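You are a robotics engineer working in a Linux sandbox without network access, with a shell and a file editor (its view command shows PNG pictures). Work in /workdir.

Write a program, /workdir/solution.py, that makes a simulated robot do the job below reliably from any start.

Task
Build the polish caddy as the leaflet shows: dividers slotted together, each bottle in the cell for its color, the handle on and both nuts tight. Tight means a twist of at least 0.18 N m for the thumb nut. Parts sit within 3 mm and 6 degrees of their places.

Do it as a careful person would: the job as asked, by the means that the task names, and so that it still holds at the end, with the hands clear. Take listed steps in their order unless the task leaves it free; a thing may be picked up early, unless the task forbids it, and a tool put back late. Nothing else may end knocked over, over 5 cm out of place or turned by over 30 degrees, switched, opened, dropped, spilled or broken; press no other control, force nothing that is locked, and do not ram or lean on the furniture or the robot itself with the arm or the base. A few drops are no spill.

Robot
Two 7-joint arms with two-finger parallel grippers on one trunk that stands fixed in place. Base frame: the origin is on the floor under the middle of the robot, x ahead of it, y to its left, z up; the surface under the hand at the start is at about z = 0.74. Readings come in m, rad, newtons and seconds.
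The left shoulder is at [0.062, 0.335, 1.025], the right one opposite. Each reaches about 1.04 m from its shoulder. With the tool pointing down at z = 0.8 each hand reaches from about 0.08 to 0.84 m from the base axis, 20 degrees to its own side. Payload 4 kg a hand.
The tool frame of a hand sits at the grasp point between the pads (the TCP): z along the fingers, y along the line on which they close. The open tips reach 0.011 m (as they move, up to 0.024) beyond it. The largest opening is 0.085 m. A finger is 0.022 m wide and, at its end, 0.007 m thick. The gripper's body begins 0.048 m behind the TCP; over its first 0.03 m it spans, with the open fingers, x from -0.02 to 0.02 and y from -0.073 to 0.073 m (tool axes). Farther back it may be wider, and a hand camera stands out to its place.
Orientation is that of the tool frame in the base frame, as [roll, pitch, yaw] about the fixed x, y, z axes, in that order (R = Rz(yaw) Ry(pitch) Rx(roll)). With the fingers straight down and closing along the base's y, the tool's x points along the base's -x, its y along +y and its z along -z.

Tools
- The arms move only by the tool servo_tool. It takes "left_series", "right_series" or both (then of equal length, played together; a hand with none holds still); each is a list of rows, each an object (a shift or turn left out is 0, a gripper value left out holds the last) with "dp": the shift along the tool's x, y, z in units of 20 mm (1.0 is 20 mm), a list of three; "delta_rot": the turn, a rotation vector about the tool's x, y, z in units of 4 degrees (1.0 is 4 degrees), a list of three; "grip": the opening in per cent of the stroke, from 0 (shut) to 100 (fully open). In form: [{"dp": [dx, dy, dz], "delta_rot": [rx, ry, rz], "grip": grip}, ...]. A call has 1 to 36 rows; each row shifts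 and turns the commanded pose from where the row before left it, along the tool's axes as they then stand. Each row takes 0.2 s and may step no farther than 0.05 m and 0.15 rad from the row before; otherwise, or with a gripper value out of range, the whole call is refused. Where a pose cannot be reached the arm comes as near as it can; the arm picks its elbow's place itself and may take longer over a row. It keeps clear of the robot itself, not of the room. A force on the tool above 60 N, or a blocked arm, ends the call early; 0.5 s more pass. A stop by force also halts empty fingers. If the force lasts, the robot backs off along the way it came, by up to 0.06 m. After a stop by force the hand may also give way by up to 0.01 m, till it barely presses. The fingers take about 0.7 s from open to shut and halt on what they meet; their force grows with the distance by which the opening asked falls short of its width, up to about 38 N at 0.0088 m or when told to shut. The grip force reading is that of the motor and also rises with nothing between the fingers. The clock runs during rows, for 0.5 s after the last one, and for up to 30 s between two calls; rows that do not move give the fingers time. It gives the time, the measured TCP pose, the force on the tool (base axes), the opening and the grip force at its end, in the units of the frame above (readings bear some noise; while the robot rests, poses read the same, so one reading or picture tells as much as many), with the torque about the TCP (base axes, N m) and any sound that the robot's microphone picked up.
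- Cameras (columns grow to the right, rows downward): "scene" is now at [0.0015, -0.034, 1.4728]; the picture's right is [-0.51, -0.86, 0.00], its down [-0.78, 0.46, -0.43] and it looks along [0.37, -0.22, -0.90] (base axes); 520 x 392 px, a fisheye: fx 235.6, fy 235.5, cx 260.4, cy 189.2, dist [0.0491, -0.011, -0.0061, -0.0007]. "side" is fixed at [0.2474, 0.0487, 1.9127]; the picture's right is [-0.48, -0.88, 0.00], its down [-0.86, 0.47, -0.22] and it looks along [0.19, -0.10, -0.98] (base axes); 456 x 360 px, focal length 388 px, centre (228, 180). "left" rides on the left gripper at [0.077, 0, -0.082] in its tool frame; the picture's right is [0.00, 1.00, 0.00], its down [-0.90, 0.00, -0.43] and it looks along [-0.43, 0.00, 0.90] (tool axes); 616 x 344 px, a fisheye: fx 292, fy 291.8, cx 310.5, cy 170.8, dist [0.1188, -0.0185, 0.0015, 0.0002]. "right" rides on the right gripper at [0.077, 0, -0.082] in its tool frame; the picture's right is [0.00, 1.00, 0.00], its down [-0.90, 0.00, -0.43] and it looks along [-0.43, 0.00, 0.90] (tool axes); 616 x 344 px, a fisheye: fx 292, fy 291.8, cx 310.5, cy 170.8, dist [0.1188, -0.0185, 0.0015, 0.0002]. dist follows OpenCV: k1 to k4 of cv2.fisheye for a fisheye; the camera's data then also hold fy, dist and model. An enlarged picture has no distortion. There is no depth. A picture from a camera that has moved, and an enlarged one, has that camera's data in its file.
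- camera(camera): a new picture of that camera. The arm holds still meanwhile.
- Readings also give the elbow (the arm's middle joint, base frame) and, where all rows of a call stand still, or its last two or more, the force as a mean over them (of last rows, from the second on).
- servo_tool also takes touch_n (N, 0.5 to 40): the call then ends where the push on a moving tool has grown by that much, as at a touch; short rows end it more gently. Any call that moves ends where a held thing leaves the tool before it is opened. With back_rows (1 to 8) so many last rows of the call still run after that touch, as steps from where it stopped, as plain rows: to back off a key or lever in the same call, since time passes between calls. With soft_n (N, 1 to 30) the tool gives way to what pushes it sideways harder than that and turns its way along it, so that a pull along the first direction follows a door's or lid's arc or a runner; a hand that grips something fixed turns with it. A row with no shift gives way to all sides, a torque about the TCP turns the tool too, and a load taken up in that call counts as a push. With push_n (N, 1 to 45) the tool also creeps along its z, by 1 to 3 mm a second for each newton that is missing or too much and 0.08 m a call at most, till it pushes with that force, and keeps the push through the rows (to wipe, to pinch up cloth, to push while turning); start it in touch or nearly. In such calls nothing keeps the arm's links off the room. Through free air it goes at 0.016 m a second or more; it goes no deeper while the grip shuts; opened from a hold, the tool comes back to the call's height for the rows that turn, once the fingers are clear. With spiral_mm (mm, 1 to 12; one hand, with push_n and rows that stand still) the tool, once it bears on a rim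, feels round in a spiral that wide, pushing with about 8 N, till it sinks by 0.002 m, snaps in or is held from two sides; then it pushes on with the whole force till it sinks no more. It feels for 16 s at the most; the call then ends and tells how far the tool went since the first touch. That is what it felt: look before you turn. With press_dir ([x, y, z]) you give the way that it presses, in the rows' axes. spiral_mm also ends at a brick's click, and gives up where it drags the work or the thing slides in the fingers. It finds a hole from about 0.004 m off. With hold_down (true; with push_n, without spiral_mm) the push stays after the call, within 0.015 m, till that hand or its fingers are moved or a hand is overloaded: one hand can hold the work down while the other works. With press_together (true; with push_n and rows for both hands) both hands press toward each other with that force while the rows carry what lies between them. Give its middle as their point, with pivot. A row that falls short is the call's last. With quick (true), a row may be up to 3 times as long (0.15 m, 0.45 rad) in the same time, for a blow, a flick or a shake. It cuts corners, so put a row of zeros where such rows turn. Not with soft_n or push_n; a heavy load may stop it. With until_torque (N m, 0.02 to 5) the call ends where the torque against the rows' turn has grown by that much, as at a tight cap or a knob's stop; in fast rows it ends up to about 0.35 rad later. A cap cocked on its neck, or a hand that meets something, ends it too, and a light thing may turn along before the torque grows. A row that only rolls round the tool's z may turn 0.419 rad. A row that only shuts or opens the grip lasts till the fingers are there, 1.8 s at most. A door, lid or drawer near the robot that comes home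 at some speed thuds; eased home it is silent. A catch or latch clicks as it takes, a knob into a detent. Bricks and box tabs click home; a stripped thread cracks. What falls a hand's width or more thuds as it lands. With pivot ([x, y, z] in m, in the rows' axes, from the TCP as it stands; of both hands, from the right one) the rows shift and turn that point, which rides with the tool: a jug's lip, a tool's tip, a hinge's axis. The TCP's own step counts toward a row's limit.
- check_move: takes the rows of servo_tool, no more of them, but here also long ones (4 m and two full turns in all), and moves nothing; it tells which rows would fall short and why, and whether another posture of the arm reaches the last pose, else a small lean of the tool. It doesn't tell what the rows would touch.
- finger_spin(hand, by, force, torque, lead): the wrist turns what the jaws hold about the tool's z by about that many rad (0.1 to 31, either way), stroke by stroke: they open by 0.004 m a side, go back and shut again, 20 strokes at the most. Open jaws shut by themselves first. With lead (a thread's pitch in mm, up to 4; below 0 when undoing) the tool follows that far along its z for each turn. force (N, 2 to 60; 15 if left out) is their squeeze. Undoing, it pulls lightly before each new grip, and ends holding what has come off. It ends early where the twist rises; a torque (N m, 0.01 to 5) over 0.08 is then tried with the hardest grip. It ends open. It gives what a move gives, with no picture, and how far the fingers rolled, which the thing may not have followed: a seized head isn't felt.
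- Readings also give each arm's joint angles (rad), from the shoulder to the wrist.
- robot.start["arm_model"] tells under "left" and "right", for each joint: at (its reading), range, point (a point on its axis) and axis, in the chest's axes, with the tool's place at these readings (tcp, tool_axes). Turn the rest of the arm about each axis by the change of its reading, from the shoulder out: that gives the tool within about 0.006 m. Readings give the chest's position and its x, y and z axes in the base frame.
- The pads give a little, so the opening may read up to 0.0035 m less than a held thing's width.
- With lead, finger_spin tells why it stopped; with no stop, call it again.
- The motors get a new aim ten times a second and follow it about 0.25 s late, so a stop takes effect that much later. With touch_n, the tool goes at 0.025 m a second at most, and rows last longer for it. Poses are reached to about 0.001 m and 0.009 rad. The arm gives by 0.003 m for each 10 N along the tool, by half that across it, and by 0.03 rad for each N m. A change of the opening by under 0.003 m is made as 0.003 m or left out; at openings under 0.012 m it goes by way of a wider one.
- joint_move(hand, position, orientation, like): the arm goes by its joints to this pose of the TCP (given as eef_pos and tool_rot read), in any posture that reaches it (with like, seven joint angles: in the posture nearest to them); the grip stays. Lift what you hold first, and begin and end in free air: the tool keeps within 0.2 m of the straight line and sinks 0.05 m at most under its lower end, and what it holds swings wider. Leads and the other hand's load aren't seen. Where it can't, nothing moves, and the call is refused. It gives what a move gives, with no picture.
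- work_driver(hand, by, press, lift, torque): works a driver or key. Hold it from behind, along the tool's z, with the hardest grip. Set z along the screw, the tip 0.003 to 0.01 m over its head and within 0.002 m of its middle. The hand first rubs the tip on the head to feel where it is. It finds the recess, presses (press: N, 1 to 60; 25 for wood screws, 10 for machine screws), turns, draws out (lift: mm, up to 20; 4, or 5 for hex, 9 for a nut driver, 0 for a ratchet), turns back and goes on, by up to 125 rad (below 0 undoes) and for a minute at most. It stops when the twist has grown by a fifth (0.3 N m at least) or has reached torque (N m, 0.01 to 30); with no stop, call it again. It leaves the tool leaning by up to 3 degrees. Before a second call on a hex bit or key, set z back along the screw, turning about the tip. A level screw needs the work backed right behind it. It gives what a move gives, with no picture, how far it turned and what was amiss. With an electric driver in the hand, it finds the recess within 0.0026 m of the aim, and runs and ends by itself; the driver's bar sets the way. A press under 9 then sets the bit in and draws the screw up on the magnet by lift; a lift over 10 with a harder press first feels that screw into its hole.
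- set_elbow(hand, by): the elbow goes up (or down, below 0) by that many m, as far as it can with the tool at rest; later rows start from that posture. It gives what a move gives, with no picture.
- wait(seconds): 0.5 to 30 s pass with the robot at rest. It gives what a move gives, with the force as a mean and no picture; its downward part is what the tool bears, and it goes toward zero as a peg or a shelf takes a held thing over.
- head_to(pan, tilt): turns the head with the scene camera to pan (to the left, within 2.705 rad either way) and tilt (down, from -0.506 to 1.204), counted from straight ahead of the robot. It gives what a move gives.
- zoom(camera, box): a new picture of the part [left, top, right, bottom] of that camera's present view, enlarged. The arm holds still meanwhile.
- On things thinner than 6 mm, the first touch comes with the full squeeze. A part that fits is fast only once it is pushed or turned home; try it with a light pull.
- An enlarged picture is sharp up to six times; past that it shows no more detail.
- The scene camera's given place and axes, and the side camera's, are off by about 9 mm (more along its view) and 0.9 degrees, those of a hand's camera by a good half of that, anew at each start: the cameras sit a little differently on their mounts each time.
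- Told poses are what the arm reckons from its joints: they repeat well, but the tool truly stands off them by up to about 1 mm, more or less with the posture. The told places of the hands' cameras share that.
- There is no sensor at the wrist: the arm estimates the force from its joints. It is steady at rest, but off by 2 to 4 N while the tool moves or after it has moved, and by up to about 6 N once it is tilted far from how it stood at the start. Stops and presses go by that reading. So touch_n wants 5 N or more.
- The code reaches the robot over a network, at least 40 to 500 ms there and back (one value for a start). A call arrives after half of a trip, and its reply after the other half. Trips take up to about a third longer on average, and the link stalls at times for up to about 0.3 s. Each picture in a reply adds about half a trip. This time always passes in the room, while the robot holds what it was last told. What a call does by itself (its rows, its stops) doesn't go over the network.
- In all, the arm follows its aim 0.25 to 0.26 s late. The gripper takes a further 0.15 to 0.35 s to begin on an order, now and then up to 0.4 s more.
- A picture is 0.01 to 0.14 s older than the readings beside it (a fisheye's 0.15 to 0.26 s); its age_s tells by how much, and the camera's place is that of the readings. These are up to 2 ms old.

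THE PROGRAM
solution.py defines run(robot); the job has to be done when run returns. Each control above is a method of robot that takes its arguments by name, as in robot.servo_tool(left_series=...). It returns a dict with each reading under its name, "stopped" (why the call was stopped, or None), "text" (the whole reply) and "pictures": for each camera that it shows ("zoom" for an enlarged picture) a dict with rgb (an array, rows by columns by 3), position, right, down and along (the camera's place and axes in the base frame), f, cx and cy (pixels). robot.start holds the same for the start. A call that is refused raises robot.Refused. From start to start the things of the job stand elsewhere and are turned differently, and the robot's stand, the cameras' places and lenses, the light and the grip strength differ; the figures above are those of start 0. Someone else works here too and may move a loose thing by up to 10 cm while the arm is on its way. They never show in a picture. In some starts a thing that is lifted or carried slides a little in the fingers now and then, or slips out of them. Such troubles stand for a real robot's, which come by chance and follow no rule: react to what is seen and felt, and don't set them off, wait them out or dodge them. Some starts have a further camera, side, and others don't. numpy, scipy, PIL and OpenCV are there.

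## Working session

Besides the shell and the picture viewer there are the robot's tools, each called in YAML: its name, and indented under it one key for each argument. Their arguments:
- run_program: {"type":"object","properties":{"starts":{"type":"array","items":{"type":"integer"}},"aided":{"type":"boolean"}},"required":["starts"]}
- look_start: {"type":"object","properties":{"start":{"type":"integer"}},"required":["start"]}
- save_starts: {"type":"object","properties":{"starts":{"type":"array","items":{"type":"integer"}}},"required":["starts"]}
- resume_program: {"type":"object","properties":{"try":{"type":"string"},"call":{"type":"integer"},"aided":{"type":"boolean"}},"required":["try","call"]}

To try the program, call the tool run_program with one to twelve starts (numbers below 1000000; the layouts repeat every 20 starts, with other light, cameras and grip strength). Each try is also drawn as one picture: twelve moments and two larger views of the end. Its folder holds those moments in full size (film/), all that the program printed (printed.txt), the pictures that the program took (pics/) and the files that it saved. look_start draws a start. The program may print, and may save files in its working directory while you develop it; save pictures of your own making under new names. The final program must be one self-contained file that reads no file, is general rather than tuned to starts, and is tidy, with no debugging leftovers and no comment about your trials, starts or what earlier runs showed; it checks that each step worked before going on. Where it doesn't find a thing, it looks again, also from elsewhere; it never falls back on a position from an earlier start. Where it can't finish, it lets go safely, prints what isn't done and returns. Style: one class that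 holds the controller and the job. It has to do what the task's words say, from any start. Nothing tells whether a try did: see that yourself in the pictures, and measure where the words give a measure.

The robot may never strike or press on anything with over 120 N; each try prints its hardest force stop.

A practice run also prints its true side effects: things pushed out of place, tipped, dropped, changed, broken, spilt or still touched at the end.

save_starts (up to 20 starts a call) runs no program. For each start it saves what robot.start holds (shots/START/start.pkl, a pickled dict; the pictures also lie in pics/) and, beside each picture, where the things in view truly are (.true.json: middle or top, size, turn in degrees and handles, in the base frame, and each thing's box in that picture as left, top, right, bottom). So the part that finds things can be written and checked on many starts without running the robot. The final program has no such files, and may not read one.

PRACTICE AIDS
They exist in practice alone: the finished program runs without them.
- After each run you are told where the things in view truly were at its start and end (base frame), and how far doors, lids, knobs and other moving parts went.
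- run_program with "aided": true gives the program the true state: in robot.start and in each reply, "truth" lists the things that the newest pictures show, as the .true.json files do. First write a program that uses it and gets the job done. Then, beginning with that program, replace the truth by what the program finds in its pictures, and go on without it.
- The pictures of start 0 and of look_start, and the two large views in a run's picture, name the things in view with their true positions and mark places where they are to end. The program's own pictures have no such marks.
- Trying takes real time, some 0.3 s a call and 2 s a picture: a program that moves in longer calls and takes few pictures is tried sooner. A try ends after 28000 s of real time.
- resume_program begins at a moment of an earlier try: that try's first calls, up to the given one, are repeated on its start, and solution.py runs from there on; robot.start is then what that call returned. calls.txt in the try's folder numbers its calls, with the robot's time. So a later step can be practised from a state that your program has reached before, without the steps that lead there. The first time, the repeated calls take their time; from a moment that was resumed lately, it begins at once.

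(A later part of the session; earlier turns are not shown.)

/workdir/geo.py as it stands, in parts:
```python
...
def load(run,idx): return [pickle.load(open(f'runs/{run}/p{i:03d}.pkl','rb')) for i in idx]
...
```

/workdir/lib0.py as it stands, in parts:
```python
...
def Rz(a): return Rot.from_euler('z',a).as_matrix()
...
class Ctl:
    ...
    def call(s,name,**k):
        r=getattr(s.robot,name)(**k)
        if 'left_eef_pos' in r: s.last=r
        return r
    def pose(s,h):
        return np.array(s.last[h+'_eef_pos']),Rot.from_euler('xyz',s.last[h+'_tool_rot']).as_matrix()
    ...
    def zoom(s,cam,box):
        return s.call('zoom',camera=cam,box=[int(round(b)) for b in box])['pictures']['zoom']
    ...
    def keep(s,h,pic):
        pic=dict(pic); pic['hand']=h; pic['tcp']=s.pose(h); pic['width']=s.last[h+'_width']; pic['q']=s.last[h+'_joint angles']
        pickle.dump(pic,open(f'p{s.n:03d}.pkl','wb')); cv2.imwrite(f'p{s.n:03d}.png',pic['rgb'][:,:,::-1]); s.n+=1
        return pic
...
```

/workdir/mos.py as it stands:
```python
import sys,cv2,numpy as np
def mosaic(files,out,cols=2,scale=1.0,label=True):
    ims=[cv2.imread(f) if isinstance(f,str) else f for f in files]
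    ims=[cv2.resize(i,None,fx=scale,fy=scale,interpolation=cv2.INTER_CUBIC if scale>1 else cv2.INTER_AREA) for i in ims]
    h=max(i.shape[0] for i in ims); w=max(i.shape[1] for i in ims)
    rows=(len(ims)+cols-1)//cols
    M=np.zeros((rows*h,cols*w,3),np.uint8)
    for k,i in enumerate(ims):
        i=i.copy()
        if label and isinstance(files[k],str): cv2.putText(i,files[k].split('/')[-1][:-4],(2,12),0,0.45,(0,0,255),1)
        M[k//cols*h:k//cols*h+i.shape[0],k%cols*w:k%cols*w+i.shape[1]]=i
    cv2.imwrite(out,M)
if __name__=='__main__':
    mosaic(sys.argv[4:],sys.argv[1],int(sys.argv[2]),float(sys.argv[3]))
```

View /workdir/v/a.png

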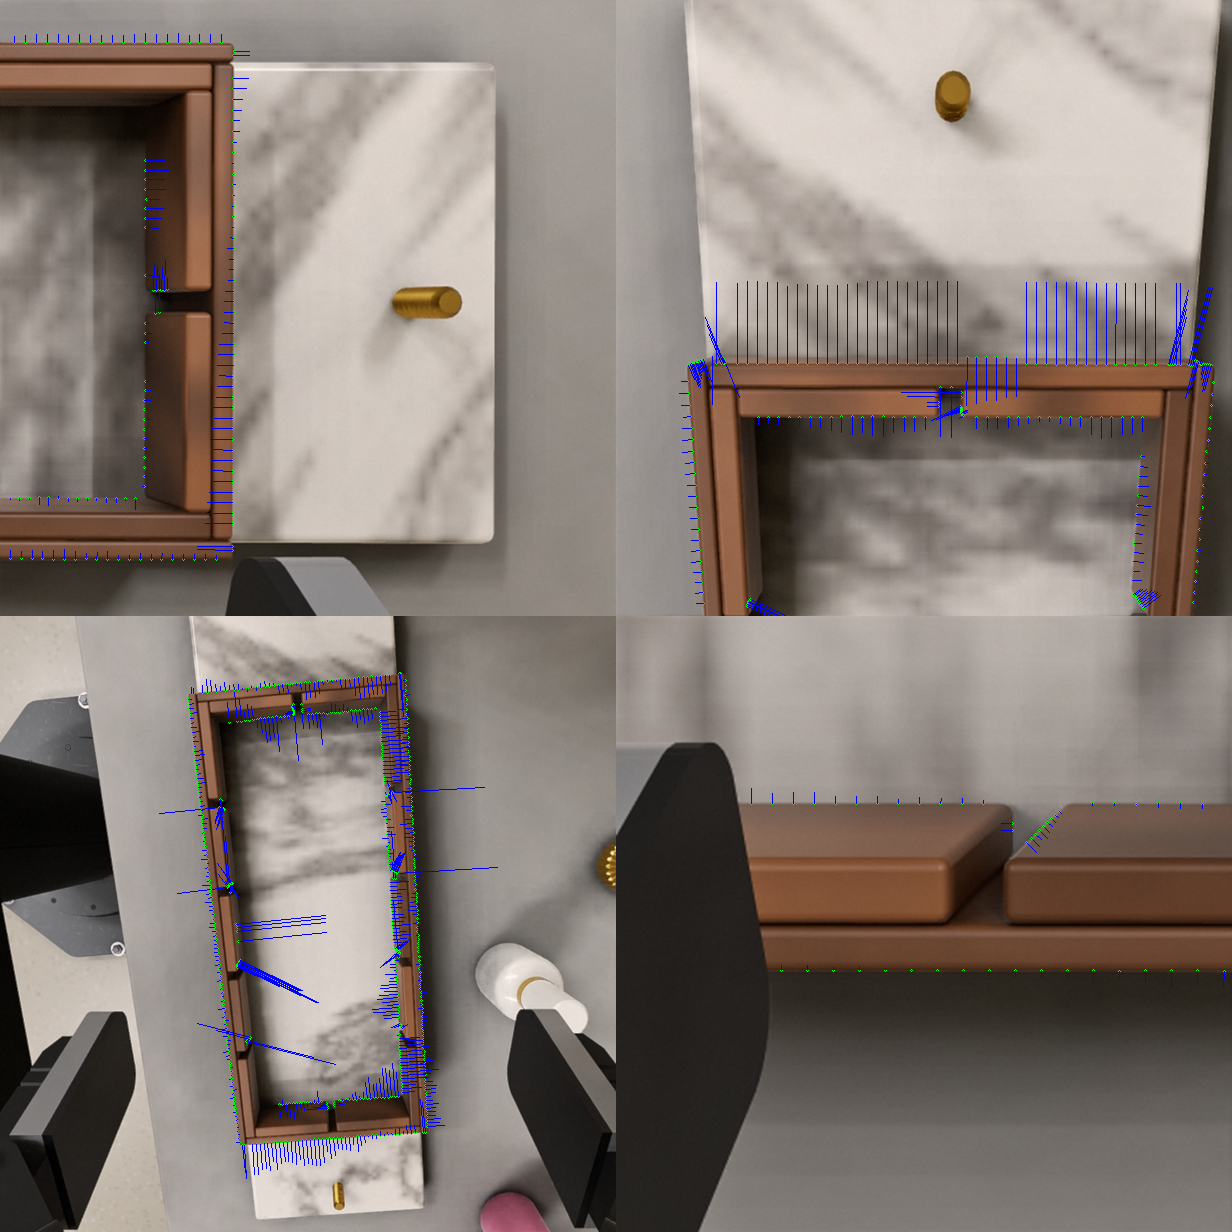

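```bash
cd /workdir; python3 -c "
import pickle,numpy as np
np.set_printoptions(precision=3,suppress=True,linewidth=200)
for i in range(20):
    s=pickle.load(open(f'shots/{i}/start.pkl','rb'))
    out=[]
    for h in ('left','right'):
        m=s['arm_model'][h]; P=np.array(m['point'])
        out.append((np.array(m['at']),m['axis'][0][2],round(m['axis'][6][2])))
    p=s['pictures']
    print(i,out,[ (p[c]['rgb'].shape[:2],p[c]['f']) for c in ('left','right','scene')])
print(np.linalg.norm(P[3]-P[1]),np.linalg.norm(P[5]-P[3]),np.linalg.norm(m['tcp']-P[5]),P)
from scipy.spatial.transform import Rotation as Rot
for i in range(8):
  s=pickle.load(open(f'shots/{i}/start.pkl','rb'))
  for h in ('left','right'):
    R=Rot.from_euler('xyz',s[h+'_tool_rot']).as_matrix(); p=s['pictures'][h]
    print(i,h,R.T@(p['position']-s[h+'_eef_pos'])*1e3,R.T@p['along'],R.T@p['right'],p['cx'],p['cy'],p.get('dist'))
"
```

```text
0 [(array([ 0.433,  0.352, -0.451,  1.527,  0.156,  1.298,  2.241]), -1.0, -1), (array([ 0.767,  0.185,  1.227,  1.624, -0.175,  1.456, -2.667]), 1.0, 1)] [((344, 616), 292.0), ((344, 616), 292.0), ((392, 520), 235.6)]
1 [(array([-0.065,  0.547, -0.73 ,  1.301,  0.358,  1.424,  2.498]), -1.0, -1), (array([-0.508,  0.311, -1.143,  1.52 ,  0.283,  1.49 ,  2.502]), 1.0, 1)] [((344, 616), 292.0), ((344, 616), 292.0), ((392, 520), 235.6)]
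2 [(array([ 0.676,  0.79 ,  0.063,  0.616, -0.045,  1.736,  2.502]), -1.0, -1), (array([-0.011,  0.37 ,  0.692,  1.427, -0.235,  1.428, -2.44 ]), 1.0, 1)] [((344, 616), 292.0), ((344, 616), 292.0), ((392, 520), 235.6)]
3 [(array([ 0.676,  0.312, -0.105,  1.51 ,  0.034,  1.323,  2.358]), -1.0, -1), (array([ 0.578,  0.49 ,  1.151,  1.517, -0.45 ,  1.424, -2.547]), 1.0, 1)] [((344, 616), 292.0), ((344, 616), 292.0), ((392, 520), 235.6)]
4 [(array([-0.019,  0.255, -0.555,  1.497,  0.135,  1.427,  2.601]), -1.0, -1), (array([-0.183,  0.293, -0.796,  1.473,  0.209,  1.462,  2.528]), 1.0, 1)] [((344, 616), 292.0), ((344, 616), 292.0), ((392, 520), 235.6)]
5 [(array([-0.138,  0.484, -0.662,  1.457,  0.301,  1.303,  2.594]), -1.0, -1), (array([-0.316,  0.26 , -0.885,  1.49 ,  0.2  ,  1.485,  2.572]), 1.0, 1)] [((344, 616), 292.0), ((344, 616), 292.0), ((392, 520), 235.6)]
6 [(array([ 0.06 ,  0.292, -0.537,  1.382,  0.148,  1.506,  2.551]), -1.0, -1), (array([-0.366,  0.534, -0.962,  1.515,  0.445,  1.325,  2.502]), 1.0, 1)] [((344, 616), 292.0), ((344, 616), 292.0), ((392, 520), 235.6)]
7 [(array([-0.229,  0.483, -0.812,  1.368,  0.346,  1.434,  2.567]), -1.0, -1), (array([-0.184,  0.554, -0.833,  1.411,  0.409,  1.354,  2.482]), 1.0, 1)] [((344, 616), 292.0), ((344, 616), 292.0), ((392, 520), 235.6)]
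8 [(array([ 0.169,  0.406, -0.541,  1.436,  0.21 ,  1.359,  2.422]), -1.0, -1), (array([-0.319,  0.521, -0.95 ,  1.418,  0.422,  1.416,  2.51 ]), 1.0, 1)] [((344, 616), 292.0), ((344, 616), 292.0), ((392, 520), 235.6)]
9 [(array([ 0.106,  0.593, -0.568,  1.27 ,  0.312,  1.365,  2.482]), -1.0, -1), (array([ 0.531,  0.475,  1.236,  1.423, -0.45 ,  1.553, -2.467]), 1.0, 1)] [((344, 616), 292.0), ((344, 616), 292.0), ((392, 520), 235.6)]
10 [(array([ 0.137,  0.602, -0.565,  1.223,  0.313,  1.4  ,  2.469]), -1.0, -1), (array([ 0.053,  0.598,  0.816,  1.251, -0.426,  1.462, -2.425]), 1.0, 1)] [((344, 616), 292.0), ((344, 616), 292.0), ((392, 520), 235.6)]
11 [(array([-0.173,  0.327, -0.847,  1.42 ,  0.243,  1.502,  2.478]), -1.0, -1), (array([-0.089,  0.326, -0.729,  1.496,  0.218,  1.403,  2.492]), 1.0, 1)] [((344, 616), 292.0), ((344, 616), 292.0), ((392, 520), 235.6)]
12 [(array([ 0.217,  0.625, -0.537,  1.082,  0.304,  1.508,  2.453]), -1.0, -1), (array([ 0.631,  0.605,  1.33 ,  1.558, -0.592,  1.445, -2.408]), 1.0, 1)] [((344, 616), 292.0), ((344, 616), 292.0), ((392, 520), 235.6)]
13 [(array([-0.294,  0.385, -0.688,  1.518,  0.248,  1.327,  2.725]), -1.0, -1), (array([-0.184,  0.518, -0.802,  1.383,  0.37 ,  1.393,  2.525]), 1.0, 1)] [((344, 616), 292.0), ((344, 616), 292.0), ((392, 520), 235.6)]
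14 [(array([ 0.111,  0.32 , -0.517,  1.388,  0.156,  1.475,  2.521]), -1.0, -1), (array([-0.256,  0.255, -0.827,  1.445,  0.188,  1.521,  2.579]), 1.0, 1)] [((344, 616), 292.0), ((344, 616), 292.0), ((392, 520), 235.6)]
15 [(array([ 0.8  ,  0.336,  0.007,  1.299, -0.005,  1.506,  2.349]), -1.0, -1), (array([ 0.101,  0.58 ,  0.841,  1.334, -0.427,  1.41 , -2.417]), 1.0, 1)] [((344, 616), 292.0), ((344, 616), 292.0), ((392, 520), 235.6)]
16 [(array([ 0.507,  0.407, -0.146,  1.141,  0.058,  1.597,  2.503]), -1.0, -1), (array([-0.63 ,  0.598, -1.276,  1.598,  0.58 ,  1.383,  2.431]), 1.0, 1)] [((344, 616), 292.0), ((344, 616), 292.0), ((392, 520), 235.6)]
17 [(array([-0.111,  0.52 , -0.748,  1.314,  0.348,  1.438,  2.527]), -1.0, -1), (array([-0.478,  0.443, -0.964,  1.528,  0.369,  1.365,  2.623]), 1.0, 1)] [((344, 616), 292.0), ((344, 616), 292.0), ((392, 520), 235.6)]
18 [(array([ 0.253,  0.362, -0.43 ,  1.24 ,  0.149,  1.571,  2.484]), -1.0, -1), (array([-0.772,  0.569, -1.272,  1.526,  0.548,  1.446,  2.621]), 1.0, 1)] [((344, 616), 292.0), ((344, 616), 292.0), ((392, 520), 235.6)]
19 [(array([ 0.218,  0.353, -0.44 ,  1.348,  0.149,  1.473,  2.494]), -1.0, -1), (array([ 0.693,  0.514,  1.143,  1.551, -0.473,  1.383, -2.651]), 1.0, 1)] [((344, 616), 292.0), ((344, 616), 292.0), ((392, 520), 235.6)]
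0.4208072599183621 0.31443655957919403 0.30950016155084636 [[ 0.06  -0.33  -0.128]
 [ 0.063 -0.334  0.   ]
 [ 0.147 -0.273  0.183]
 [ 0.229 -0.202  0.363]
 [ 0.412 -0.293  0.322]
 [ 0.504 -0.342  0.302]
 [ 0.504 -0.341  0.135]]
0 left [ 76.6    -0.137 -82.8  ] [-0.43   0.001  0.903] [ 0.     1.    -0.001] 310.5 170.8 [ 0.119 -0.018  0.002  0.   ]
0 right [ 77.2    -0.935 -82.2  ] [-0.43  -0.001  0.903] [-0.     1.     0.001] 310.5 170.8 [ 0.119 -0.018  0.002  0.   ]
1 left [ 76.9    0.18 -82.4 ] [-0.43   0.001  0.903] [ 0.002  1.    -0.001] 310.5 170.8 [ 0.119 -0.018  0.002  0.   ]
1 right [ 76.537  -0.624 -82.054] [-0.429  0.001  0.903] [ 0.     1.    -0.001] 310.5 170.8 [ 0.119 -0.018  0.002  0.   ]
2 left [ 76.635  -0.212 -82.554] [-0.428  0.     0.904] [0.001 1.    0.001] 310.5 170.8 [ 0.119 -0.018  0.002  0.   ]
2 right [ 77.901   0.609 -82.3  ] [-0.429 -0.     0.903] [0.001 1.    0.001] 310.5 170.8 [ 0.119 -0.018  0.002  0.   ]
3 left [ 76.8     0.009 -82.3  ] [-0.43  -0.001  0.903] [-0.002  1.    -0.   ] 310.5 170.8 [ 0.119 -0.018  0.002  0.   ]
3 right [ 77.818   0.437 -82.379] [-0.431  0.001  0.902] [-0.     1.    -0.001] 310.5 170.8 [ 0.119 -0.018  0.002  0.   ]
4 left [ 76.7    -0.106 -82.4  ] [-0.43   0.001  0.903] [-0.     1.    -0.002] 310.5 170.8 [ 0.119 -0.018  0.002  0.   ]
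4 right [ 77.501   0.905 -82.201] [-0.43   0.003  0.903] [ 0.     1.    -0.003] 310.5 170.8 [ 0.119 -0.018  0.002  0.   ]
5 left [ 76.5    -0.004 -82.5  ] [-0.429  0.     0.903] [-0.002  1.    -0.001] 310.5 170.8 [ 0.119 -0.018  0.002  0.   ]
5 right [ 77.337  -0.324 -81.955] [-0.429 -0.001  0.903] [-0.001  1.    -0.   ] 310.5 170.8 [ 0.119 -0.018  0.002  0.   ]
6 left [ 77.035  -0.028 -82.554] [-0.429 -0.002  0.903] [-0.     1.     0.002] 310.5 170.8 [ 0.119 -0.018  0.002  0.   ]
6 right [ 76.501   0.245 -81.9  ] [-0.43   0.     0.903] [ 0.  1. -0.] 310.5 170.8 [ 0.119 -0.018  0.002  0.   ]
7 left [ 76.8     0.045 -82.1  ] [-0.43  -0.     0.903] [-0.  1. -0.] 310.5 170.8 [ 0.119 -0.018  0.002  0.   ]
7 right [ 76.6    -0.614 -82.201] [-0.43   0.     0.903] [0.001 1.    0.   ] 310.5 170.8 [ 0.119 -0.018  0.002  0.   ]
```

```bash
cd /workdir; cat > t4.py <<'EOF'
from geo import *
np.set_printoptions(precision=2,suppress=True,linewidth=200)
s=pickle.load(open('shots/0/start.pkl','rb')); m=s['arm_model']['left']
def fk(q):
    R=np.eye(3); t=np.zeros(3)
    for a,p,d in zip(m['axis'],m['point'],np.array(q)-m['at']):
        Ri=Rot.from_rotvec(np.array(a)/np.linalg.norm(a)*d).as_matrix(); t=t+R@(p-Ri@p); R=R@Ri
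    return R@m['tcp']+t+s['chest position'],R@np.array(m['tool_axes']).T
for i,p in enumerate(load('005_start0',range(55))):
    if i%5>1 and i<25 or i>25 and i%2: continue
    t,R=p['tcp']; f,Rf=fk(p['q'])
    C=np.c_[p['right'],p['down'],p['along']]; C0=np.array([[0,1,0],[-0.9029,0,-0.4298],[-0.4298,0,0.9029]]).T
    print(i,R.T@(p['position']-t)*1e3,Rot.from_matrix(R.T@C@C0.T).as_rotvec()*1e3,'fk',(f-t)*1e3,Rot.from_matrix(R.T@Rf).as_rotvec()*1e3,np.array(p['q']))
EOF
python3 t4.py
```

```text
0 [ 77.65   0.39 -82.56] [ 2.85 -1.82 -0.81] fk [-0.33  0.22  0.15] [ 0.55 -0.84 -0.87] [ 0.53  0.9  -0.47  0.92  0.03  1.67  2.24]
1 [ 77.91   0.39 -82.66] [ 2.85 -2.22 -0.58] fk [-0.33  0.22  0.15] [ 0.55 -0.84 -0.87] [ 0.53  0.9  -0.47  0.92  0.03  1.67  2.24]
5 [ 77.04  -0.51 -82.65] [-0.43  2.29 -0.78] fk [ 0.22 -0.67  0.22] [ 1.51  0.68 -0.26] [ 0.74  0.55 -0.41  1.53  0.24  1.11  1.94]
6 [ 76.94  -0.51 -82.55] [-0.6   2.67 -0.71] fk [ 0.22 -0.67  0.22] [ 1.51  0.68 -0.26] [ 0.74  0.55 -0.41  1.53  0.24  1.11  1.94]
10 [ 76.54  -0.32 -82.35] [ 0.25  2.13 -1.69] fk [ 0.76 -0.03 -0.35] [-0.24  1.37  0.12] [ 0.19  0.95 -1.42  1.54  0.94  1.46  3.06]
11 [ 76.44  -0.42 -82.45] [-0.09  2.22 -2.29] fk [ 0.76 -0.03 -0.35] [-0.24  1.37  0.12] [ 0.19  0.95 -1.42  1.54  0.94  1.46  3.06]
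15 [ 76.95   0.04 -82.65] [-0.38  0.65  0.17] fk [ 0.76 -0.07 -0.22] [-0.43 -0.04 -0.55] [ 0.31  1.42 -2.04  1.51  1.43  2.05  3.06]
16 [ 76.95   0.04 -82.85] [-0.66  0.4   0.08] fk [ 0.76 -0.07 -0.22] [-0.43 -0.04 -0.55] [ 0.31  1.42 -2.04  1.51  1.43  2.05  3.06]
20 [ 77.88   0.44 -82.05] [ 0.41 -3.35 -0.29] fk [ 0.09 -0.29 -0.18] [ 0.29 -0.41  0.79] [ 0.55  1.28 -1.68  1.15  1.32  2.05  3.06]
21 [ 77.93   0.44 -81.83] [ 0.81 -3.32  0.07] fk [ 0.09 -0.29 -0.18] [ 0.29 -0.41  0.79] [ 0.55  1.28 -1.68  1.15  1.32  2.05  3.06]
25 [ 77.07   0.81 -82.5 ] [ 0.82 -1.92  1.43] fk [ 0.53 -0.28  0.03] [2.05 0.16 0.41] [ 0.04  1.27 -1.35  1.35  0.8   1.54  1.85]
26 [ 77.2    0.71 -82.55] [ 0.42 -1.92  2.29] fk [ 0.53 -0.28  0.03] [2.05 0.16 0.41] [ 0.04  1.27 -1.35  1.35  0.8   1.54  1.85]
28 [ 77.24  -0.04 -82.27] [-0.55 -0.77 -0.7 ] fk [0.26 0.24 0.01] [ 0.41 -0.57 -1.14] [ 0.42  1.04 -0.91  0.37  0.59  2.05  2.35]
30 [ 77.24  -0.04 -82.27] [-0.6  -0.58 -0.72] fk [0.26 0.24 0.01] [ 0.41 -0.57 -1.14] [ 0.42  1.04 -0.91  0.37  0.59  2.05  2.35]
32 [ 77.24  -0.04 -82.27] [-0.6  -0.58 -0.72] fk [0.26 0.24 0.01] [ 0.41 -0.57 -1.14] [ 0.42  1.04 -0.91  0.37  0.59  2.05  2.35]
34 [ 76.17  -0.33 -83.04] [-0.38  2.99 -0.35] fk [-0.21 -0.43 -0.22] [-0.35 -0.48  0.37] [ 0.56  0.59 -0.79  1.57  0.93  1.15  1.5 ]
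36 [ 76.17  -0.33 -83.04] [-0.38  2.85 -0.35] fk [-0.21 -0.43 -0.22] [-0.35 -0.48  0.37] [ 0.56  0.59 -0.79  1.57  0.93  1.15  1.5 ]
38 [ 76.79  -0.12 -82.65] [-1.01  0.9  -1.36] fk [-0.4  -0.59  0.17] [0.32 1.42 1.15] [ 0.24  1.08 -1.57  0.82  1.19  1.89  3.06]
40 [ 76.84  -0.21 -82.95] [-1.41  0.48 -1.38] fk [-0.4  -0.59  0.17] [0.32 1.42 1.15] [ 0.24  1.08 -1.57  0.82  1.19  1.89  3.06]
42 [ 76.84  -0.21 -82.85] [-1.3   0.56 -1.4 ] fk [-0.4  -0.59  0.17] [0.32 1.42 1.15] [ 0.24  1.08 -1.57  0.82  1.19  1.89  3.06]
44 [ 77.59   0.13 -82.4 ] [-1.68 -3.14 -1.31] fk [-0.01 -0.08  0.36] [-1.33 -0.5  -0.2 ] [-0.02  1.13 -0.91  0.54  0.61  2.05  2.7 ]
46 [ 77.51   0.13 -82.22] [-1.61 -2.84 -1.33] fk [-0.01 -0.08  0.36] [-1.33 -0.5  -0.2 ] [-0.02  1.13 -0.91  0.54  0.61  2.05  2.7 ]
48 [ 75.49   0.36 -82.4 ] [1.54 1.18 0.45] fk [ 0.2  -0.51 -0.14] [ 2.71 -0.75  1.1 ] [-0.37  0.39 -0.98  2.27  1.2   0.57  1.61]
50 [ 75.49   0.36 -82.4 ] [1.43 1.15 0.5 ] fk [ 0.2  -0.51 -0.14] [ 2.71 -0.75  1.1 ] [-0.37  0.39 -0.98  2.27  1.2   0.57  1.61]
52 [ 76.34  -0.57 -83.09] [-3.35  3.05 -3.09] fk [ 0.52 -0.21  0.38] [-2.22  1.51 -0.85] [-0.45  1.5  -2.1   1.66  1.5   2.01  3.06]
54 [ 76.35  -0.57 -82.99] [-3.11  2.97 -3.15] fk [ 0.52 -0.21  0.38] [-2.22  1.51 -0.85] [-0.45  1.5  -2.1   1.66  1.5   2.01  3.06]
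```

```bash
cd /workdir; cat >> lib0.py <<'EOF'
    def shoulder(s,h): return np.array(s.robot.start['arm_model'][h]['point'][1])+s.robot.start['chest position']
    def heading(s,R):
        z=R[:,2]; ax=np.cross([0,0,-1.0],z); n=np.linalg.norm(ax)
        lean=ax/max(n,1e-9)*np.arctan2(n,-z[2]); x=Rot.from_rotvec(-lean).apply(R[:,0])
        return np.arctan2(x[1],x[0]),lean
    def orient(s,yaw,lean=(0,0,0)):
        return Rot.from_rotvec(lean).as_matrix()@Rz(yaw)@np.diag([1.0,-1,-1])
    def az(s,h,p):
        d=np.array(p)-s.shoulder(h); return np.arctan2(d[1],d[0])
    def go(s,h,p1,R1=None,step=0.04,grip=None,quiet=False,**k):
        wrap=lambda a:(a+np.pi)%(2*np.pi)-np.pi
        p,R=s.pose(h); R1=R if R1 is None else R1; p1=np.array(p1,float)
        y0,l0=s.heading(R); y1,l1=s.heading(R1)
        q7=s.last[h+'_joint angles'][6]*s.robot.start['arm_model'][h]['axis'][6][2]
        t0=q7+wrap(y0-s.az(h,p)-q7); t1=wrap(y1-s.az(h,p1))
        dy=t1-t0+wrap(s.az(h,p1)-s.az(h,p))
        n=int(max(1,np.ceil(np.linalg.norm(p1-p)/step),np.ceil((abs(dy)+np.linalg.norm(l1-l0))/0.14)))
        rows=[]; pa,Ra=p,R
        for i in range(1,n+1):
            pb=p+(p1-p)*i/n; Rb=s.orient(y0+dy*i/n,l0+(l1-l0)*i/n)
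            row={'dp':(Ra.T@(pb-pa)/0.02).tolist(),'delta_rot':(Rot.from_matrix(Ra.T@Rb).as_rotvec()/np.radians(4)).tolist()}
            if grip is not None: row['grip']=grip
            rows.append(row); pa,Ra=pb,Rb
        for i in range(0,len(rows),36):
            r=s.call('servo_tool',**{h+'_series':rows[i:i+36]},**k)
            if r['stopped']: break
        p,R=s.pose(h)
        if not quiet: print(h,'go',np.round(p1,4),'err',np.round((p-p1)*1e3,1),np.round(np.degrees(Rot.from_matrix(R@R1.T).as_rotvec()),2),'F',r[h+'_ft_force'],'q',np.round(r[h+'_joint angles'],2),r['stopped'],r['time_s'])
        return r
    def nudge(s,h,d,rot=(0,0,0),n=1,**k):
        R=s.pose(h)[1]
        return s.call('servo_tool',**{h+'_series':[{'dp':(R.T@np.array(d)/0.02/n).tolist(),'delta_rot':(R.T@np.array(rot)/np.radians(4)/n).tolist()}]*n},**k)
EOF
cat > e3.py <<'EOF'
def run(robot):
    c=Ctl(robot); h='left'; d=np.radians
    c.go('right',[0.3,-0.55,1.05],c.orient(0))
    C=np.array([0.365,-0.08,0.778])
    c.go(h,[0.365,-0.0,1.0],c.orient(0))
    c.go(h,[0.33,-0.06,0.83],c.orient(0))
    steps=[(0,0,0),(0,0,0),(0,1,0),(0,0.3,0),(0,0.3,0),(0,0.3,0),(0,-0.3,0),(0,-0.3,0),(0.3,0,0),(0.3,0,0),(0.3,0,0),(-0.5,0,0),(-0.5,0,0),(0,0,-3),(0,0,-3),(0,0,-3),(0,0,-10),(0,0,10),(2,0,0),(0,-2,0),(0,0,0),(-2,0,0),(0,2,0),(0,0,-5),(0,0,0)]
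    for st in steps:
        r=c.nudge(h,np.array(st)/1e3)
        if len(steps)and st==(0,1,0): print(r['text'])
        p=c.keep(h,c.zoom(h,[190,20,430,260]))
        r2=c.call('wait',seconds=0.5)
        print(st,r[h+'_eef_pos'],r[h+'_tool_rot'],r2[h+'_eef_pos'],r2[h+'_tool_rot'],p['position'],r[h+'_ft_force'],r2[h+'_ft_force'])
EOF
cat lib0.py e3.py > solution.py
```

```text
(no output)
```

run_program:
  starts: [0]
  aided: true

```text
start 0: the program ran to its end; ended at 92 s after 78 calls; force stops 0; side effects: none; picture: runs/006_start0/film.png
truly, at the start (base frame, m): caddy base middle [0.365, -0.08, 0.759], turned 89.0 degrees; long divider middle [0.612, 0.225, 0.767], turned -84.0 degrees; short divider middle [0.557, 0.278, 0.767], turned -84.0 degrees; short divider middle [0.568, 0.162, 0.767], turned -84.0 degrees; short divider middle [0.507, 0.273, 0.767], turned -84.0 degrees; short divider middle [0.518, 0.158, 0.767], turned -84.0 degrees; gel polish bottle middle [0.36, -0.448, 0.778], turned 141.0 degrees; gel polish bottle middle [0.575, -0.31, 0.778], turned 156.0 degrees; gel polish bottle middle [0.298, -0.569, 0.778], turned 84.0 degrees; gel polish bottle middle [0.393, -0.374, 0.778], turned 101.0 degrees; gel polish bottle middle [0.458, -0.414, 0.778], turned -82.0 degrees; gel polish bottle middle [0.46, -0.267, 0.778], turned -147.0 degrees; gel polish bottle middle [0.493, -0.327, 0.778], turned -20.0 degrees; gel polish bottle middle [0.532, -0.226, 0.778], turned 26.0 degrees; gel polish bottle middle [0.464, -0.12, 0.778], turned 131.0 degrees; gel polish bottle middle [0.76, -0.178, 0.778], turned -148.0 degrees
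truly, at the end (base frame, m): caddy base middle [0.365, -0.08, 0.759], turned 89.0 degrees; long divider middle [0.612, 0.225, 0.767], turned -84.0 degrees; short divider middle [0.557, 0.278, 0.767], turned -84.0 degrees; short divider middle [0.568, 0.162, 0.767], turned -84.0 degrees; short divider middle [0.507, 0.273, 0.767], turned -84.0 degrees; short divider middle [0.518, 0.158, 0.767], turned -84.0 degrees; gel polish bottle middle [0.36, -0.448, 0.778], turned 141.0 degrees; gel polish bottle middle [0.575, -0.31, 0.778], turned 156.0 degrees; gel polish bottle middle [0.298, -0.569, 0.778], turned 84.0 degrees; gel polish bottle middle [0.393, -0.374, 0.778], turned 101.0 degrees; gel polish bottle middle [0.458, -0.414, 0.778], turned -82.0 degrees; gel polish bottle middle [0.46, -0.267, 0.778], turned -147.0 degrees; gel polish bottle middle [0.493, -0.327, 0.778], turned -20.0 degrees; gel polish bottle middle [0.532, -0.226, 0.778], turned 26.0 degrees; gel polish bottle middle [0.464, -0.12, 0.778], turned 131.0 degrees; gel polish bottle middle [0.76, -0.178, 0.778], turned -148.0 degrees
.14, -0.002, -0.005] [ 0.407  -0.0584  0.9124] [-0.1, -0.3, -0.1] [-0.1, -0.3, -0.1]
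(-0.5, 0, 0) [0.3293, -0.0574, 0.8299] [-3.14, -0.002, -0.005] [0.3294, -0.0574, 0.8299] [-3.14, -0.002, -0.005] [ 0.4063 -0.0578  0.9128] [-0.1, -0.8, -0.8] [-0.1, -0.8, -0.8]
(-0.5, 0, 0) [0.3294, -0.0574, 0.8299] [-3.14, -0.002, -0.005] [0.3294, -0.0574, 0.8299] [-3.14, -0.002, -0.005] [ 0.4063 -0.0578  0.9127] [-0.1, -0.9, -0.8] [-0.1, -0.8, -0.7]
(0, 0, -3) [0.3293, -0.0576, 0.8269] [-3.138, 0.0, -0.005] [0.3293, -0.0576, 0.827] [-3.14, -0.002, -0.005] [ 0.4064 -0.0581  0.9097] [-0.2, -0.2, 0.8] [-0.2, -0.2, 0.8]
(0, 0, -3) [0.3293, -0.0574, 0.8236] [-3.138, 0.0, -0.005] [0.3294, -0.0575, 0.8238] [-3.14, -0.002, -0.005] [ 0.4061 -0.0579  0.9065] [-1.3, -0.7, -0.1] [-1.3, -0.7, -0.1]
(0, 0, -3) [0.3292, -0.0574, 0.8207] [-3.138, 0.0, -0.005] [0.3292, -0.0575, 0.8211] [-3.14, -0.002, -0.005] [ 0.4062 -0.0581  0.9034] [0.2, -0.8, 1.0] [0.2, -0.8, 1.0]
(0, 0, -10) [0.3289, -0.0574, 0.8112] [-3.14, -0.002, -0.005] [0.3291, -0.0573, 0.8109] [-3.14, -0.002, -0.005] [ 0.406  -0.0577  0.8933] [-1.0, -0.8, 0.4] [-0.9, -1.0, 0.7]
(0, 0, 10) [0.3293, -0.0574, 0.8211] [-3.14, -0.002, -0.005] [0.3292, -0.0574, 0.8209] [-3.14, -0.002, -0.005] [ 0.4063 -0.0579  0.9037] [-0.7, -1.6, -1.5] [-0.7, -1.5, -1.6]
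(2, 0, 0) [0.3313, -0.0572, 0.821] [-3.14, 0.0, -0.005] [0.3312, -0.0574, 0.8211] [-3.14, -0.002, -0.005] [ 0.4079 -0.0579  0.9038] [-0.7, -1.8, -1.0] [-0.8, -1.8, -1.0]
(0, -2, 0) [0.3307, -0.0596, 0.8209] [-3.138, 0.0, -0.005] [0.3309, -0.0595, 0.821] [-3.14, -0.002, -0.005] [ 0.4076 -0.0602  0.9036] [1.1, -1.0, -0.8] [1.0, -1.0, -0.8]
(0, 0, 0) [0.3309, -0.0595, 0.821] [-3.14, -0.002, -0.005] [0.3309, -0.0595, 0.821] [-3.14, -0.002, -0.005] [ 0.4076 -0.0601  0.9037] [1.1, -1.0, -0.8] [1.1, -1.0, -0.8]
(-2, 0, 0) [0.3291, -0.0598, 0.821] [-3.14, -0.002, -0.005] [0.3292, -0.0596, 0.8208] [-3.14, -0.002, -0.005] [ 0.4061 -0.0601  0.9035] [0.5, -1.6, -0.9] [0.5, -1.7, -0.9]
(0, 2, 0) [0.3292, -0.0575, 0.8206] [-3.14, -0.002, -0.005] [0.3293, -0.0574, 0.8207] [-3.14, -0.002, -0.005] [ 0.406  -0.0578  0.9034] [0.0, -2.0, -0.9] [-0.4, -2.4, -1.0]
(0, 0, -5) [0.3293, -0.0577, 0.8162] [-3.138, 0.0, -0.005] [0.3293, -0.0577, 0.8162] [-3.14, -0.002, -0.005] [ 0.4065 -0.0581  0.8986] [0.0, -1.6, -0.2] [-0.1, -1.6, -0.3]
(0, 0, 0) [0.3293, -0.0577, 0.8162] [-3.14, -0.002, -0.005] [0.3293, -0.0577, 0.8162] [-3.14, -0.002, -0.005] [ 0.4065 -0.0581  0.8986] [-0.1, -1.6, -0.3] [0.0, -1.5, -0.3]
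```

```bash
cd /workdir; R=runs/006_start0; grep -v '^right_\|^chest\|^head' $R/printed.txt | cut -c1-220;  python3 mos.py v/a.png 2 0.8 $R/p000.png $R/p016.png
```

```text
right go [ 0.3  -0.55  1.05] err [ 0.   0.3 -0.6] [-0.02 -0.    0.29] F [1.9, 1.0, -0.3] q [ 0.2   0.05  1.    1.82 -0.05  1.3   0.83] None 5.3
left go [ 0.365 -0.     1.   ] err [ 0.8  0.  -0.1] [-0.09 -0.    0.29] F [-0.4, 1.4, -0.2] q [ 0.94  0.37  0.17  1.55 -0.07  1.23 -0.76] None 10.8
left go [ 0.33 -0.06  0.83] err [-1.1  0.7 -0.8] [ 0.21 -0.12 -0.29] F [-0.1, -0.1, -0.1] q [ 1.04  0.64  0.12  1.72 -0.1   0.79 -0.87] None 12.8
(0, 0, 0) [0.3289, -0.059, 0.8297] [-3.14, -0.002, -0.005] [0.3289, -0.059, 0.8296] [-3.14, -0.002, -0.005] [ 0.4057 -0.0594  0.9126] [-0.7, -0.4, -0.5] [-0.7, -0.5, -0.6]
(0, 0, 0) [0.3289, -0.059, 0.8296] [-3.14, -0.002, -0.005] [0.3289, -0.059, 0.8296] [-3.14, -0.002, -0.005] [ 0.4057 -0.0594  0.9125] [-0.7, -0.5, -0.6] [-0.7, -0.5, -0.6]
time_s: 20.2
left_eef_pos: [0.3297, -0.058, 0.8296]
left_tool_rot: [-3.14, -0.002, -0.005]
left_ft_force: [-0.7, -0.4, 0.4]
left_ft_torque: [0.16, -0.19, 0.07]
left_width: 0.0853
left_gripper_force: 0.1
left_joint angles: [1.042, 0.639, 0.12, 1.724, -0.098, 0.785, -0.869]
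left_elbow: [0.1919, 0.1159, 1.362]
left joints allow a turn about the tool's z of: [4.887, -2.967]
(0, 1, 0) [0.3297, -0.058, 0.8296] [-3.14, -0.002, -0.005] [0.3296, -0.0581, 0.8296] [-3.14, -0.002, -0.005] [ 0.4064 -0.0586  0.9126] [-0.7, -0.4, 0.4] [-0.7, -0.5, 0.3]
(0, 0.3, 0) [0.3296, -0.0581, 0.8296] [-3.14, -0.002, -0.005] [0.3296, -0.0581, 0.8296] [-3.14, -0.002, -0.005] [ 0.4064 -0.0586  0.9125] [-0.7, -0.5, 0.4] [-0.7, -0.5, 0.4]
(0, 0.3, 0) [0.3296, -0.0581, 0.8296] [-3.14, -0.002, -0.005] [0.3296, -0.0581, 0.8296] [-3.14, -0.002, -0.005] [ 0.4064 -0.0586  0.9125] [-0.7, -0.5, 0.3] [-0.7, -0.5, 0.3]
(0, 0.3, 0) [0.3291, -0.0565, 0.8297] [-3.14, -0.002, -0.005] [0.3291, -0.0565, 0.8297] [-3.14, -0.002, -0.005] [ 0.406  -0.0572  0.9123] [0.4, -0.1, 0.6] [0.4, -0.1, 0.5]
(0, -0.3, 0) [0.3291, -0.0565, 0.8297] [-3.14, -0.002, -0.005] [0.3291, -0.0565, 0.8297] [-3.14, -0.002, -0.005] [ 0.406  -0.0572  0.9122] [0.4, -0.1, 0.5] [0.4, -0.2, 0.5]
(0, -0.3, 0) [0.3293, -0.0575, 0.8293] [-3.138, 0.0, -0.005] [0.3294, -0.0575, 0.8296] [-3.14, -0.002, -0.005] [ 0.4063 -0.0579  0.9126] [-0.5, -0.6, 0.6] [-0.6, -0.4, 0.5]
(0.3, 0, 0) [0.3294, -0.0575, 0.8296] [-3.14, -0.002, -0.005] [0.3294, -0.0575, 0.8296] [-3.14, -0.002, -0.005] [ 0.4063 -0.0579  0.9126] [-0.5, -0.3, 0.5] [-0.6, -0.4, 0.5]
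(0.3, 0, 0) [0.3294, -0.0575, 0.8296] [-3.14, -0.002, -0.005] [0.3294, -0.0575, 0.8296] [-3.14, -0.002, -0.005] [ 0.4063 -0.0579  0.9126] [-0.5, -0.4, 0.5] [-0.6, -0.4, 0.5]
(0.3, 0, 0) [0.3303, -0.0579, 0.8301] [-3.14, -0.002, -0.005] [0.3302, -0.0579, 0.8301] [-3.14, -0.002, -0.005] [ 0.407  -0.0584  0.9124] [-0.1, -0.3, -0.1] [-0.1, -0.3, -0.1]
(-0.5, 0, 0) [0.3293, -0.0574, 0.8299] [-3.14, -0.002, -0.005] [0.3294, -0.0574, 0.8299] [-3.14, -0.002, -0.005] [ 0.4063 -0.0578  0.9128] [-0.1, -0.8, -0.8] [-0.1, -0.8, -0.8]
(-0.5, 0, 0) [0.3294, -0.0574, 0.8299] [-3.14, -0.002, -0.005] [0.3294, -0.0574, 0.8299] [-3.14, -0.002, -0.005] [ 0.4063 -0.0578  0.9127] [-0.1, -0.9, -0.8] [-0.1, -0.8, -0.7]
(0, 0, -3) [0.3293, -0.0576, 0.8269] [-3.138, 0.0, -0.005] [0.3293, -0.0576, 0.827] [-3.14, -0.002, -0.005] [ 0.4064 -0.0581  0.9097] [-0.2, -0.2, 0.8] [-0.2, -0.2, 0.8]
(0, 0, -3) [0.3293, -0.0574, 0.8236] [-3.138, 0.0, -0.005] [0.3294, -0.0575, 0.8238] [-3.14, -0.002, -0.005] [ 0.4061 -0.0579  0.9065] [-1.3, -0.7, -0.1] [-1.3, -0.7, -0.1]
(0, 0, -3) [0.3292, -0.0574, 0.8207] [-3.138, 0.0, -0.005] [0.3292, -0.0575, 0.8211] [-3.14, -0.002, -0.005] [ 0.4062 -0.0581  0.9034] [0.2, -0.8, 1.0] [0.2, -0.8, 1.0]
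(0, 0, -10) [0.3289, -0.0574, 0.8112] [-3.14, -0.002, -0.005] [0.3291, -0.0573, 0.8109] [-3.14, -0.002, -0.005] [ 0.406  -0.0577  0.8933] [-1.0, -0.8, 0.4] [-0.9, -1.0, 0.7]
(0, 0, 10) [0.3293, -0.0574, 0.8211] [-3.14, -0.002, -0.005] [0.3292, -0.0574, 0.8209] [-3.14, -0.002, -0.005] [ 0.4063 -0.0579  0.9037] [-0.7, -1.6, -1.5] [-0.7, -1.5, -1.6]
(2, 0, 0) [0.3313, -0.0572, 0.821] [-3.14, 0.0, -0.005] [0.3312, -0.0574, 0.8211] [-3.14, -0.002, -0.005] [ 0.4079 -0.0579  0.9038] [-0.7, -1.8, -1.0] [-0.8, -1.8, -1.0]
(0, -2, 0) [0.3307, -0.0596, 0.8209] [-3.138, 0.0, -0.005] [0.3309, -0.0595, 0.821] [-3.14, -0.002, -0.005] [ 0.4076 -0.0602  0.9036] [1.1, -1.0, -0.8] [1.0, -1.0, -0.8]
(0, 0, 0) [0.3309, -0.0595, 0.821] [-3.14, -0.002, -0.005] [0.3309, -0.0595, 0.821] [-3.14, -0.002, -0.005] [ 0.4076 -0.0601  0.9037] [1.1, -1.0, -0.8] [1.1, -1.0, -0.8]
(-2, 0, 0) [0.3291, -0.0598, 0.821] [-3.14, -0.002, -0.005] [0.3292, -0.0596, 0.8208] [-3.14, -0.002, -0.005] [ 0.4061 -0.0601  0.9035] [0.5, -1.6, -0.9] [0.5, -1.7, -0.9]
(0, 2, 0) [0.3292, -0.0575, 0.8206] [-3.14, -0.002, -0.005] [0.3293, -0.0574, 0.8207] [-3.14, -0.002, -0.005] [ 0.406  -0.0578  0.9034] [0.0, -2.0, -0.9] [-0.4, -2.4, -1.0]
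(0, 0, -5) [0.3293, -0.0577, 0.8162] [-3.138, 0.0, -0.005] [0.3293, -0.0577, 0.8162] [-3.14, -0.002, -0.005] [ 0.4065 -0.0581  0.8986] [0.0, -1.6, -0.2] [-0.1, -1.6, -0.3]
(0, 0, 0) [0.3293, -0.0577, 0.8162] [-3.14, -0.002, -0.005] [0.3293, -0.0577, 0.8162] [-3.14, -0.002, -0.005] [ 0.4065 -0.0581  0.8986] [-0.1, -1.6, -0.3] [0.0, -1.5, -0.3]
```

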